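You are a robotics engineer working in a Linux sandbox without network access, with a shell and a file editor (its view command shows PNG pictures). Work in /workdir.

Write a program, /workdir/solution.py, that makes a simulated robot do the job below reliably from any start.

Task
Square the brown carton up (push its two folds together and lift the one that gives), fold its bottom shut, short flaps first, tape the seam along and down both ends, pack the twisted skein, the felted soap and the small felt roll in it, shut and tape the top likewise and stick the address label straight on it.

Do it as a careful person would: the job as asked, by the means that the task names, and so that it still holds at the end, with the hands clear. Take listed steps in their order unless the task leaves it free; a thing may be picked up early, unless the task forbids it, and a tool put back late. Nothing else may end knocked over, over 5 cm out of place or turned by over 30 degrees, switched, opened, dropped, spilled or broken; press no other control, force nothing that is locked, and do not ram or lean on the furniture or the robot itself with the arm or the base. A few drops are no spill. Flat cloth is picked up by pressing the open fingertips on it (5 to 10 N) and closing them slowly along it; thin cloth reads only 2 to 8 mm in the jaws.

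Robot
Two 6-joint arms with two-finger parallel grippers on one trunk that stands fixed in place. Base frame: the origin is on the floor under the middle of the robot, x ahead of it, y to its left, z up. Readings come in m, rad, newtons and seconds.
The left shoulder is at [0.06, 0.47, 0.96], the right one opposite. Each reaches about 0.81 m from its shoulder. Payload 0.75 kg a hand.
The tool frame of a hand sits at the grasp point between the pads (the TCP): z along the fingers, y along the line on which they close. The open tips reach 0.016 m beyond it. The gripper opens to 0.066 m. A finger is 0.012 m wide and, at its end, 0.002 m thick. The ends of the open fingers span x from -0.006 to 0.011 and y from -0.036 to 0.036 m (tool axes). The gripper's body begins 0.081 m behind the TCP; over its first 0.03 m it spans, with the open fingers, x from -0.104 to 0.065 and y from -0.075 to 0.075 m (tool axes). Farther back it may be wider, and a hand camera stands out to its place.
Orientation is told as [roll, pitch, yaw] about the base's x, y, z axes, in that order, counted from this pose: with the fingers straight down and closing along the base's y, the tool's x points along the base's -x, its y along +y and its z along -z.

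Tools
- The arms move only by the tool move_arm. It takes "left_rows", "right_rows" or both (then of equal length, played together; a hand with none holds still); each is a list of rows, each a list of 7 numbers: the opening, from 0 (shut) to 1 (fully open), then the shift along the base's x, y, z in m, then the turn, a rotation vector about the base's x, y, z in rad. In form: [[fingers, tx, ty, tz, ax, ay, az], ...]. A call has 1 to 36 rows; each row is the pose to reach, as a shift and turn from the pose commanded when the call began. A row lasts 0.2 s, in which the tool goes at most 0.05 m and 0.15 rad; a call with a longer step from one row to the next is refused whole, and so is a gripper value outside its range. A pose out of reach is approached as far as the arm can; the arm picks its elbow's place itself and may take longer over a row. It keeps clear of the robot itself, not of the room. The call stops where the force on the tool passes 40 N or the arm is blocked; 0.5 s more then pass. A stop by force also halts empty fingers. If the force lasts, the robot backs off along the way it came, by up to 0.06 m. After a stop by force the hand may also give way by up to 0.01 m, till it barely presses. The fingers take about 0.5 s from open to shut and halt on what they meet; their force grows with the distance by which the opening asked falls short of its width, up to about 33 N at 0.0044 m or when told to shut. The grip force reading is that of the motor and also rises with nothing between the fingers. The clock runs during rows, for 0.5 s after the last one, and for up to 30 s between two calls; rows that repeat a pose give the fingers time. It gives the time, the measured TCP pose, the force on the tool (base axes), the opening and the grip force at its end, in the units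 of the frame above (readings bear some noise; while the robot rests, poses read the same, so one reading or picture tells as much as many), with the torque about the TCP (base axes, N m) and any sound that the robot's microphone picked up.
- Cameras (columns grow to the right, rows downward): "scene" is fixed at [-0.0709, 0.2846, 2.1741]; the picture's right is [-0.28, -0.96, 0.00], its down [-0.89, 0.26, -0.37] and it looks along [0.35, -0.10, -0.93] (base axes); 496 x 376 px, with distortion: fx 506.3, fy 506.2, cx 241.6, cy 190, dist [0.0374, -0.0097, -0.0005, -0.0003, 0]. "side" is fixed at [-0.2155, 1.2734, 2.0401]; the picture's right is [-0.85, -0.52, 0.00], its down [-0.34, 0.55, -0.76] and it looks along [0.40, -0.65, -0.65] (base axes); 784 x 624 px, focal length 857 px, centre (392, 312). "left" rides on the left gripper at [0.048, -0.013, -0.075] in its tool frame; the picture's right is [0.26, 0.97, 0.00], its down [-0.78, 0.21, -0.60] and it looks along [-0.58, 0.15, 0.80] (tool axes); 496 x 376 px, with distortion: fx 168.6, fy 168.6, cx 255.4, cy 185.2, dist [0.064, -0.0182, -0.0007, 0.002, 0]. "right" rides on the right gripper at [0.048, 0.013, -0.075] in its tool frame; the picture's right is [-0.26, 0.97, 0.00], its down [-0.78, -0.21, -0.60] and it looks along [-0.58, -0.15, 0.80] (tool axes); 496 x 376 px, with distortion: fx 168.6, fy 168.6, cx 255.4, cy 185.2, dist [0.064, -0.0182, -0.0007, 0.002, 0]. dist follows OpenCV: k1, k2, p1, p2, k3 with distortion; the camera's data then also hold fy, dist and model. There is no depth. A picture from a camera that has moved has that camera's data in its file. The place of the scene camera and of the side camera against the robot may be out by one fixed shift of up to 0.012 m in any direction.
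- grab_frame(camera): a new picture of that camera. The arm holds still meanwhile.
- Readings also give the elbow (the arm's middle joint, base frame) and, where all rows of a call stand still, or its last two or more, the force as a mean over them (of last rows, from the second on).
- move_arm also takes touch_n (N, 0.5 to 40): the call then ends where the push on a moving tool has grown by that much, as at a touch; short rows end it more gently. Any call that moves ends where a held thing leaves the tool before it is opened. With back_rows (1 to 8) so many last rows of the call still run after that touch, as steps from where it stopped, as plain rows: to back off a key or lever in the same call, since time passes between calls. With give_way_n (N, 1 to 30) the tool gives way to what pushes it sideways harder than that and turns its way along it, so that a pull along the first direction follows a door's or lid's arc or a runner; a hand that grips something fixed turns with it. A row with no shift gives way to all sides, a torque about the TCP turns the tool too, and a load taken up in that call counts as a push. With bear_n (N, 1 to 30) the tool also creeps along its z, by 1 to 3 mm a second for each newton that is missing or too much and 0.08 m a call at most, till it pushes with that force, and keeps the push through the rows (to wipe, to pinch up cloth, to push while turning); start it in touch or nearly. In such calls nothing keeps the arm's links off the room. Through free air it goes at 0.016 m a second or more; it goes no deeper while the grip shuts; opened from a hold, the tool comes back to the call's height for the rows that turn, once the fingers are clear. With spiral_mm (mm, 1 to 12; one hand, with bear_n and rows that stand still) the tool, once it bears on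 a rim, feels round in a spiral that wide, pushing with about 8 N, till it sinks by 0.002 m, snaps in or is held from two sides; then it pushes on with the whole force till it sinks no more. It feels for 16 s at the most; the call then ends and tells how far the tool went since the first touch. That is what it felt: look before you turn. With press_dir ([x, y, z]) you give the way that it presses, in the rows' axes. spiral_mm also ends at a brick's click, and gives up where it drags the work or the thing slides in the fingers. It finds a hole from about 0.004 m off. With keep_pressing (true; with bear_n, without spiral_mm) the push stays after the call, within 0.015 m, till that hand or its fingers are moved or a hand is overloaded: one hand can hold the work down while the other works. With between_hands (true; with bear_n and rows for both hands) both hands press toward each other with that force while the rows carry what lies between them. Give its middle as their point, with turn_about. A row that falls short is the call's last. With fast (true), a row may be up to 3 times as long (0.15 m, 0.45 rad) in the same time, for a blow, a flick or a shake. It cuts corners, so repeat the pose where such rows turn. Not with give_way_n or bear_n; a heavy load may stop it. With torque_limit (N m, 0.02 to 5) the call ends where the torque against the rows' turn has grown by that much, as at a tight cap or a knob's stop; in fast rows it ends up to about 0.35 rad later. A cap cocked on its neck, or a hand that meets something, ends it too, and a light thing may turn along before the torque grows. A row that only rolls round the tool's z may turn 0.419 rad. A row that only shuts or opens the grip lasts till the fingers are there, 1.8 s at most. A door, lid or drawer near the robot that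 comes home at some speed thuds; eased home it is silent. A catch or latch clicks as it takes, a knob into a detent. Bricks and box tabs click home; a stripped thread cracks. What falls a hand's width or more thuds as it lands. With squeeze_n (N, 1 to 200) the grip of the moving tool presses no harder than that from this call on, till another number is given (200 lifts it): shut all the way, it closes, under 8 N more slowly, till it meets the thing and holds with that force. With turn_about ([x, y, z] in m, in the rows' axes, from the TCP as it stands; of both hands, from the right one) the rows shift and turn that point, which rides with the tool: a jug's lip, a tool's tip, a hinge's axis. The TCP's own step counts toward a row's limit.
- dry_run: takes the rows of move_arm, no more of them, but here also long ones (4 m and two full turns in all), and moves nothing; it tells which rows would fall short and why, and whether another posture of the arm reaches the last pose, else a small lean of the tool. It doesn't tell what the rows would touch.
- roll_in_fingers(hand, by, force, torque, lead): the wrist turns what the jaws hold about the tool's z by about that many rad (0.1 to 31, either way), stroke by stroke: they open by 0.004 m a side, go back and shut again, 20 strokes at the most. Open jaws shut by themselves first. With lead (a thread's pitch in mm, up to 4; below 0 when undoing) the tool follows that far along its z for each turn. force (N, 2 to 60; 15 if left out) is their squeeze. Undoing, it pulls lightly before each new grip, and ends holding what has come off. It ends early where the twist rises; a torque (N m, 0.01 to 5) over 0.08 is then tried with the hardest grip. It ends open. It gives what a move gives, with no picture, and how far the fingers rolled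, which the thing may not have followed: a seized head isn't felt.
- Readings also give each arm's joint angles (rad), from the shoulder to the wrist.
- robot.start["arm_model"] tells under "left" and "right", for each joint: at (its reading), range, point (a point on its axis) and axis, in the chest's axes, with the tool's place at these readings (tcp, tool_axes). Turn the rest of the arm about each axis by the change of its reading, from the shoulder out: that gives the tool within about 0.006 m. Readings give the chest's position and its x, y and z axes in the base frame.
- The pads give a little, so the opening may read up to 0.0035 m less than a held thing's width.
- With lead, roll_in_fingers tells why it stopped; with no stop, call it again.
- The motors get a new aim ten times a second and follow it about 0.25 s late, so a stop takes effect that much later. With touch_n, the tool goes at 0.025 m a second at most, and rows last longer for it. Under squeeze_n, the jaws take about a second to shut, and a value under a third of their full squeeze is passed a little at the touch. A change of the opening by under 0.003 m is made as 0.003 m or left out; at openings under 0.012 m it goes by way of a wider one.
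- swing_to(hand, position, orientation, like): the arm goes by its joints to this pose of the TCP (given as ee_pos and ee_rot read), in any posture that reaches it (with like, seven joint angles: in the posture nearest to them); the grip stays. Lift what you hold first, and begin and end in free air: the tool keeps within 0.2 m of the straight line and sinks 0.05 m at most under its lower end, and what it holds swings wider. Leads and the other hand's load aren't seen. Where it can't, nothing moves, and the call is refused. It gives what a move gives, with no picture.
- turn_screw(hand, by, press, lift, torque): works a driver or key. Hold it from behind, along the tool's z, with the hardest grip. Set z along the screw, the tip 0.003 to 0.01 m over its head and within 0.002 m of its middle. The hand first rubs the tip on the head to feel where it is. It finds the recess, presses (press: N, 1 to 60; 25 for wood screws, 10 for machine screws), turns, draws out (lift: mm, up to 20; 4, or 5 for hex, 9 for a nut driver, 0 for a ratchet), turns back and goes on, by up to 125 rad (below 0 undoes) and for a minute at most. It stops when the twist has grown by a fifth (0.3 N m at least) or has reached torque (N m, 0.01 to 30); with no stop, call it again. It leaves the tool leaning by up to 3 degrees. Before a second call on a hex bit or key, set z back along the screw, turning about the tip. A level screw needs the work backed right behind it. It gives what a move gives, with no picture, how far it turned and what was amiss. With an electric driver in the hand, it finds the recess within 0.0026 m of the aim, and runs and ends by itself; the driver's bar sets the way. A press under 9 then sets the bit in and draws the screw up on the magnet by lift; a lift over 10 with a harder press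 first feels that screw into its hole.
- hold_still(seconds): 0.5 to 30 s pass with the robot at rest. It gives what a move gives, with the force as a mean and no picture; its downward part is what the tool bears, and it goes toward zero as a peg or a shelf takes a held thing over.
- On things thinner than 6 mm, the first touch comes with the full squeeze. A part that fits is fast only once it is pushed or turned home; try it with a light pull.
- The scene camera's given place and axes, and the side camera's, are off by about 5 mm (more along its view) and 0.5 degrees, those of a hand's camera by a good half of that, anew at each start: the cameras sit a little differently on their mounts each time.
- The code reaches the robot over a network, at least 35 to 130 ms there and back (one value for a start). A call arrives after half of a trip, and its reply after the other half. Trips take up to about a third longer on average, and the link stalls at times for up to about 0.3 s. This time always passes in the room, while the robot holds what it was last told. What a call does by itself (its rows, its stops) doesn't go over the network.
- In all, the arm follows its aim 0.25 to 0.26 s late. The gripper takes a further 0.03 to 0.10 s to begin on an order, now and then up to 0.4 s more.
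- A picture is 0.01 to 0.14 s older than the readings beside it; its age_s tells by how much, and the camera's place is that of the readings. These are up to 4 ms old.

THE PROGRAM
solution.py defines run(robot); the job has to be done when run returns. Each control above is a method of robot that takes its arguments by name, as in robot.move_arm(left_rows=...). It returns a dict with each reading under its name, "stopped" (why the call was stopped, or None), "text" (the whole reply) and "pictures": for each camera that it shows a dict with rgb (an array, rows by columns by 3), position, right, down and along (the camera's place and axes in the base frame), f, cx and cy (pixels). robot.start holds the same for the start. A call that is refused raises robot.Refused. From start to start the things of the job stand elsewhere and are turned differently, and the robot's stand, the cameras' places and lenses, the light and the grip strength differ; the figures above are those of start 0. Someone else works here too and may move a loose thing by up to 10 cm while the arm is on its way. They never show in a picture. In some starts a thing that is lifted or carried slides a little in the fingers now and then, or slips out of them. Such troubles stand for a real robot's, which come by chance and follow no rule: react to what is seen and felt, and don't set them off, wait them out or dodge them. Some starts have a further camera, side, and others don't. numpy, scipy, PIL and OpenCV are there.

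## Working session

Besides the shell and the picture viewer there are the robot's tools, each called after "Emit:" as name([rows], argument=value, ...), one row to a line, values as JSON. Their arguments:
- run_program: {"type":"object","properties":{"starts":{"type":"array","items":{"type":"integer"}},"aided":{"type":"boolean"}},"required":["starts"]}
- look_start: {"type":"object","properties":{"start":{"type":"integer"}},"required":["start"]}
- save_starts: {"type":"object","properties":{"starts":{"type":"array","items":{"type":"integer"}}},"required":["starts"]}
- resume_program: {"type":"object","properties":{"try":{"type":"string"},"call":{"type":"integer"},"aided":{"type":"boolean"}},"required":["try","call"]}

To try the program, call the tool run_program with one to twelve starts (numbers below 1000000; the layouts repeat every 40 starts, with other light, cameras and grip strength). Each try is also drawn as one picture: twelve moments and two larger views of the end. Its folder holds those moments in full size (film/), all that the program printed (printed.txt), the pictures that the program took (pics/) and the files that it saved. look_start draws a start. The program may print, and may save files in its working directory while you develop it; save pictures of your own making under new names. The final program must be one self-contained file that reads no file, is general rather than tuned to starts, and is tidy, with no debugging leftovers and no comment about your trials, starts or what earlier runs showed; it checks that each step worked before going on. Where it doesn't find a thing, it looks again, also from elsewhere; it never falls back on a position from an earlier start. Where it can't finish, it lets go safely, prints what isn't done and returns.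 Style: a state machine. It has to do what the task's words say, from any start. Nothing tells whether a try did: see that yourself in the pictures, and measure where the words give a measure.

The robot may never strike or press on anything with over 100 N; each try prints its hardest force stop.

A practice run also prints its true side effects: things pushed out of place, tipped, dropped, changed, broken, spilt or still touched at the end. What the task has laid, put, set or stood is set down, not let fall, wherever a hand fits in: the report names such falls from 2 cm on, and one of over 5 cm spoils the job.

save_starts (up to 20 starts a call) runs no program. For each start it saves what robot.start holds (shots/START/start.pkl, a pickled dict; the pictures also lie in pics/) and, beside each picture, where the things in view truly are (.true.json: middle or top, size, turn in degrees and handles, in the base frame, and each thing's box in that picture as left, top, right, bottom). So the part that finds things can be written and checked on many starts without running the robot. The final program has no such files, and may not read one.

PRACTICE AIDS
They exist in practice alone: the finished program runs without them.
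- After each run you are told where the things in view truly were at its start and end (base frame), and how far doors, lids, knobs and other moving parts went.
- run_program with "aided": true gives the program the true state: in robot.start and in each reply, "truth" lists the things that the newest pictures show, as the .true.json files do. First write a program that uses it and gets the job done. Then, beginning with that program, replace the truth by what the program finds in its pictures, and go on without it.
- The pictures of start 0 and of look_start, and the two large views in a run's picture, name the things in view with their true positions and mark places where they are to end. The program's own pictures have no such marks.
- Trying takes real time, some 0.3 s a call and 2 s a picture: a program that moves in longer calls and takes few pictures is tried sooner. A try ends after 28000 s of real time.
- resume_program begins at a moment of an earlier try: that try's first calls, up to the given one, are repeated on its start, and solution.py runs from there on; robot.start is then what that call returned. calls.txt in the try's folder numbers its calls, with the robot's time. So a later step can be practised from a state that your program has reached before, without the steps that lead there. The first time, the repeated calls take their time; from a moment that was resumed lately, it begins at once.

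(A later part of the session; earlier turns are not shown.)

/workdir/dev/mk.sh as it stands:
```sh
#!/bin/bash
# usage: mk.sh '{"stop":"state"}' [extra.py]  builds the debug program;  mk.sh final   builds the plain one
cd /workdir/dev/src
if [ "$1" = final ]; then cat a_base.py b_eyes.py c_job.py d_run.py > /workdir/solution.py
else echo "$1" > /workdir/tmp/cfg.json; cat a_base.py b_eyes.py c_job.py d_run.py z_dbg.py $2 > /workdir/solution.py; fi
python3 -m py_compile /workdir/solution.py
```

Emit:
run_program(starts=[4,5])

```text
start 4: the program ran to its end; ended at 918 s after 512 calls; force stops 0; side effects: none; picture: runs/114_start4/film.png
truly, at the start (base frame, m): brown carton middle [0.415, 0.21, 0.742], turned -90.0 degrees; twisted skein middle [0.376, 0.577, 0.758], turned -174.0 degrees; brown carton inside top [0.37, 0.21, 0.813], turned -90.0 degrees; felted soap middle [0.362, 0.468, 0.756], turned -18.0 degrees; small felt roll middle [0.534, 0.409, 0.759], turned 97.0 degrees; address label middle [0.445, -0.31, 0.815], turned -90.0 degrees; brown carton back bottom flap middle [0.329, 0.07, 0.751], turned to 0.0 degrees (shut 90.0, open 0.0); brown carton right bottom flap middle [0.333, 0.035, 0.744], turned to -0.0 degrees (shut 90.0, open 0.0); brown carton back wall middle [0.415, 0.07, 0.751], turned to 178.0 degrees (shut 90.0, open 0.0); brown carton right wall middle [0.415, 0.035, 0.744], turned to 2.0 degrees (shut 90.0, open 0.0); brown carton front bottom flap middle [0.329, 0.21, 0.742], turned to 0.0 degrees (shut 90.0, open 0.0); brown carton left bottom flap middle [0.333, 0.245, 0.748], turned to 0.0 degrees (shut 90.0, open 0.0); brown carton back top flap middle [0.501, 0.07, 0.751], turned to 0.0 degrees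 (shut 90.0, open 0.0); brown carton right top flap middle [0.497, 0.035, 0.744], turned to -0.0 degrees (shut 90.0, open 0.0); brown carton left wall middle [0.415, 0.245, 0.748], turned to 2.0 degrees (shut 90.0, open 0.0); leaflet middle [0.634, 0.42, 0.887], turned -90.0 degrees
truly, at the end (base frame, m): brown carton middle [0.358, 0.003, 0.792], turned 154.0 degrees; twisted skein middle [0.343, 0.038, 0.766], turned 151.0 degrees; brown carton inside top [0.39, 0.068, 0.748], turned 154.0 degrees; felted soap middle [0.381, 0.107, 0.762], turned -27.0 degrees; small felt roll middle [0.357, 0.075, 0.785], turned 154.0 degrees; address label middle [0.381, 0.041, 0.845], turned -117.0 degrees; brown carton front top flap middle [0.374, 0.035, 0.843], turned to 90.4 degrees (shut 90.0, open 0.0); brown carton right top flap middle [0.323, 0.102, 0.839], turned to 90.0 degrees (shut 90.0, open 0.0); brown carton back top flap middle [0.4, 0.103, 0.843], turned to 90.3 degrees (shut 90.0, open 0.0); brown carton left top flap middle [0.451, 0.036, 0.831], turned to 102.8 degrees (shut 90.0, open 0.0); brown carton back wall middle [0.415, 0.135, 0.792], turned to 92.8 degrees (shut 90.0, open 0.0); brown carton right wall middle [0.291, 0.116, 0.792], turned to 87.2 degrees (shut 90.0, open 0.0); teal tape gun middle [0.441, -0.142, 0.769], turned 5.0 degrees; brown carton left wall middle [0.483, 0.023, 0.792], turned to 87.2 degrees (shut 90.0, open 0.0); brown carton right bottom flap middle [0.323, 0.102, 0.745], turned to 89.7 degrees (shut 90.0, open 0.0); brown carton front bottom flap middle [0.374, 0.035, 0.742], turned to 90.0 degrees (shut 90.0, open 0.0)
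truly, parts that move: brown carton back bottom flap turns from 90 (shut) to 0 (open) degrees: 0 at the start, 0 to 90.4 on the way, 90 at the end; brown carton right bottom flap turns from 90 (shut) to 0 (open) degrees: -0 at the start, -0 to 172 on the way, 89.7 at the end; brown carton back wall turns from 90 (shut) to 0 (open) degrees: 178 at the start, 45 to 178 on the way, 92.8 at the end; brown carton right wall turns from 90 (shut) to 0 (open) degrees: 2 at the start, 2 to 135 on the way, 87.2 at the end; brown carton front bottom flap turns from 90 (shut) to 0 (open) degrees: 0 at the start, -5.1 to 90.8 on the way, 90 at the end; brown carton left bottom flap turns from 90 (shut) to 0 (open) degrees: 0 at the start, -1.8 to 106.2 on the way, 89.7 at the end; brown carton back top flap turns from 90 (shut) to 0 (open) degrees: 0 at the start, -79.6 to 90.4 on the way, 90.3 at the end; brown carton right top flap turns from 90 (shut) to 0 (open) degrees: -0 at the start, -0.1 to 103.9 on the way, 90 at the end

start 5: the program ran to its end; ended at 919 s after 496 calls; force stops 0; side effects: none; picture: runs/114_start5/film.png
truly, at the start (base frame, m): brown carton middle [0.422, 0.247, 0.742], turned -72.0 degrees; twisted skein middle [0.352, 0.605, 0.758], turned 81.0 degrees; brown carton inside top [0.379, 0.233, 0.813], turned -72.0 degrees; felted soap middle [0.432, 0.432, 0.756], turned -76.0 degrees; small felt roll middle [0.483, 0.611, 0.759], turned 141.0 degrees; address label middle [0.499, -0.306, 0.815], turned -103.0 degrees; brown carton back bottom flap middle [0.383, 0.087, 0.751], turned to 0.0 degrees (shut 90.0, open 0.0); brown carton front bottom flap middle [0.34, 0.221, 0.742], turned to 0.0 degrees (shut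 90.0, open 0.0); brown carton back wall middle [0.465, 0.114, 0.751], turned to 178.0 degrees (shut 90.0, open 0.0); brown carton left bottom flap middle [0.333, 0.255, 0.748], turned to 0.0 degrees (shut 90.0, open 0.0); brown carton left wall middle [0.411, 0.281, 0.748], turned to 2.0 degrees (shut 90.0, open 0.0); brown carton back top flap middle [0.547, 0.141, 0.751], turned to 0.0 degrees (shut 90.0, open 0.0); teal tape gun middle [0.539, -0.127, 0.769], turned 11.0 degrees; brown carton front top flap middle [0.504, 0.274, 0.742], turned to 0.0 degrees (shut 90.0, open 0.0); brown carton left top flap middle [0.489, 0.306, 0.748], turned to 0.0 degrees (shut 90.0, open 0.0); leaflet middle [0.638, 0.352, 0.887], turned -85.0 degrees
truly, at the end (base frame, m): brown carton middle [0.357, -0.022, 0.792], turned 153.0 degrees; twisted skein middle [0.345, 0.019, 0.766], turned 154.0 degrees; brown carton inside top [0.39, 0.041, 0.748], turned 153.0 degrees; felted soap middle [0.38, 0.082, 0.762], turned -28.0 degrees; small felt roll middle [0.356, 0.052, 0.791], turned 155.0 degrees; address label middle [0.379, 0.016, 0.845], turned -117.0 degrees; brown carton front top flap middle [0.373, 0.009, 0.843], turned to 90.3 degrees (shut 90.0, open 0.0); brown carton right top flap middle [0.325, 0.077, 0.839], turned to 90.0 degrees (shut 90.0, open 0.0); brown carton back top flap middle [0.401, 0.076, 0.843], turned to 90.3 degrees (shut 90.0, open 0.0); brown carton left top flap middle [0.45, 0.008, 0.831], turned to 103.2 degrees (shut 90.0, open 0.0); brown carton right wall middle [0.292, 0.092, 0.792], turned to 87.2 degrees (shut 90.0, open 0.0); brown carton back wall middle [0.417, 0.108, 0.792], turned to 92.8 degrees (shut 90.0, open 0.0); brown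 carton left wall middle [0.482, -0.006, 0.792], turned to 87.2 degrees (shut 90.0, open 0.0); brown carton front bottom flap middle [0.373, 0.009, 0.742], turned to 90.0 degrees (shut 90.0, open 0.0); brown carton back bottom flap middle [0.401, 0.076, 0.742], turned to 90.0 degrees (shut 90.0, open 0.0); brown carton left bottom flap middle [0.45, 0.009, 0.745], turned to 89.7 degrees (shut 90.0, open 0.0)
truly, parts that move: brown carton back bottom flap turns from 90 (shut) to 0 (open) degrees: 0 at the start, -1.3 to 90.4 on the way, 90 at the end; brown carton front bottom flap turns from 90 (shut) to 0 (open) degrees: 0 at the start, -4.9 to 90.7 on the way, 90 at the end; brown carton back wall turns from 90 (shut) to 0 (open) degrees: 178 at the start, 45 to 178 on the way, 92.8 at the end; brown carton left bottom flap turns from 90 (shut) to 0 (open) degrees: 0 at the start, -2.1 to 103.9 on the way, 89.7 at the end; brown carton left wall turns from 90 (shut) to 0 (open) degrees: 2 at the start, 2 to 135 on the way, 87.2 at the end; brown carton back top flap turns from 90 (shut) to 0 (open) degrees: 0 at the start, -78.6 to 90.4 on the way, 90.3 at the end; brown carton front top flap turns from 90 (shut) to 0 (open) degrees: 0 at the start, -81.8 to 90.7 on the way, 90.3 at the end; brown carton left top flap turns from 90 (shut) to 0 (open) degrees: 0 at the start, -1.8 to 172 on the way, 103.2 at the end
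```

View /workdir/runs/114_start4/film.png

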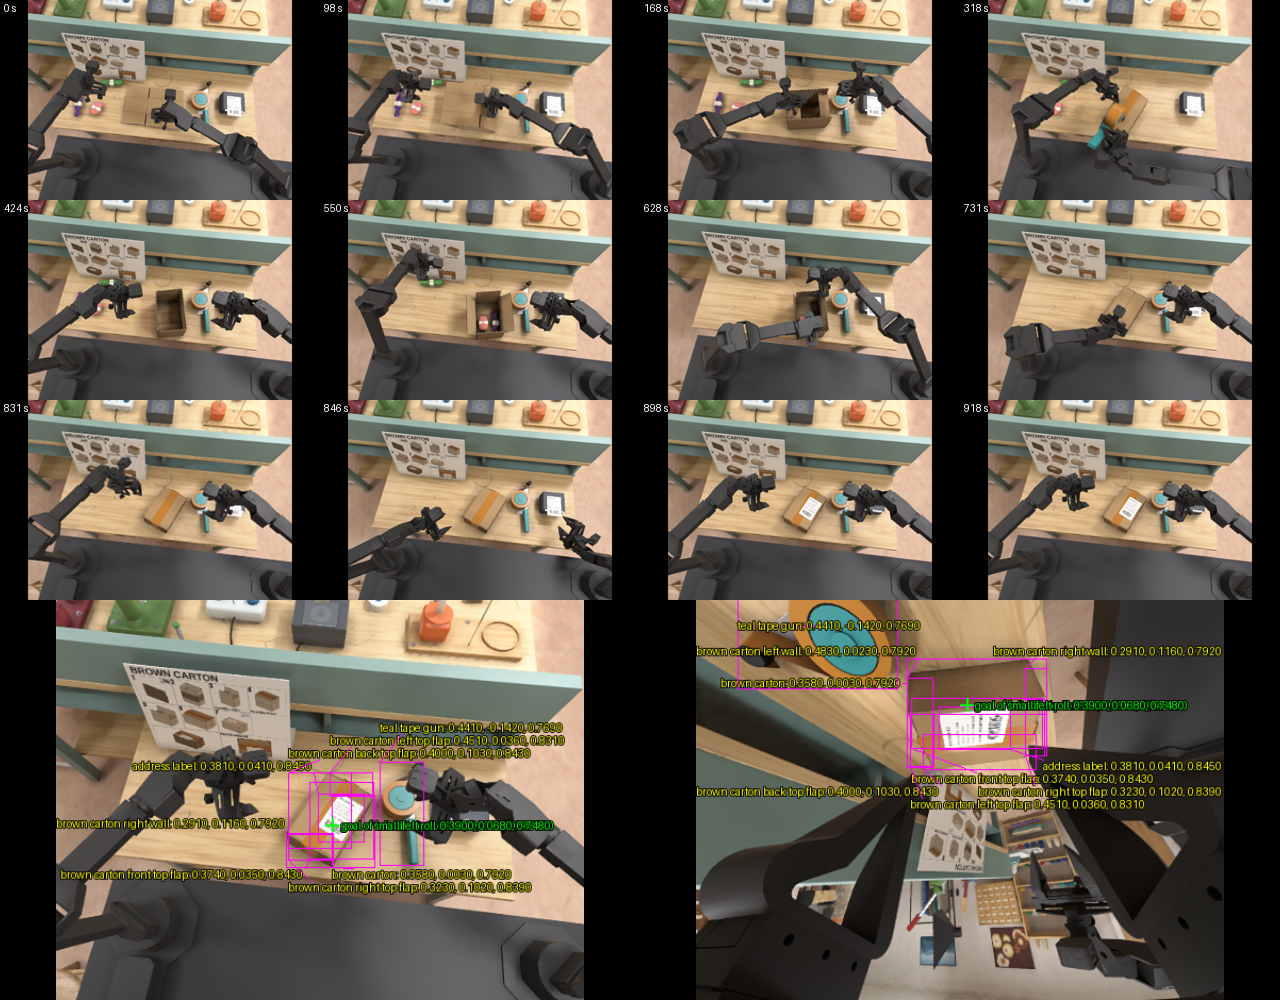

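```bash
cd /workdir; cat runs/114_start*/printed.txt; ls runs/114_start4 runs/114_start4/film; cp solution.py tmp/final_114.py
```

```text
runs/114_start4:
calls.txt
film
film.png
pics
printed.txt
solution.py

runs/114_start4/film:
00_0s.png
01_98s.png
02_168s.png
03_318s.png
04_424s.png
05_550s.png
06_628s.png
07_731s.png
08_831s.png
09_846s.png
10_898s.png
11_918s.png
```

```bash
cd /workdir; dev/mk.sh '{"max":7}'
```

```text
(no output)
```

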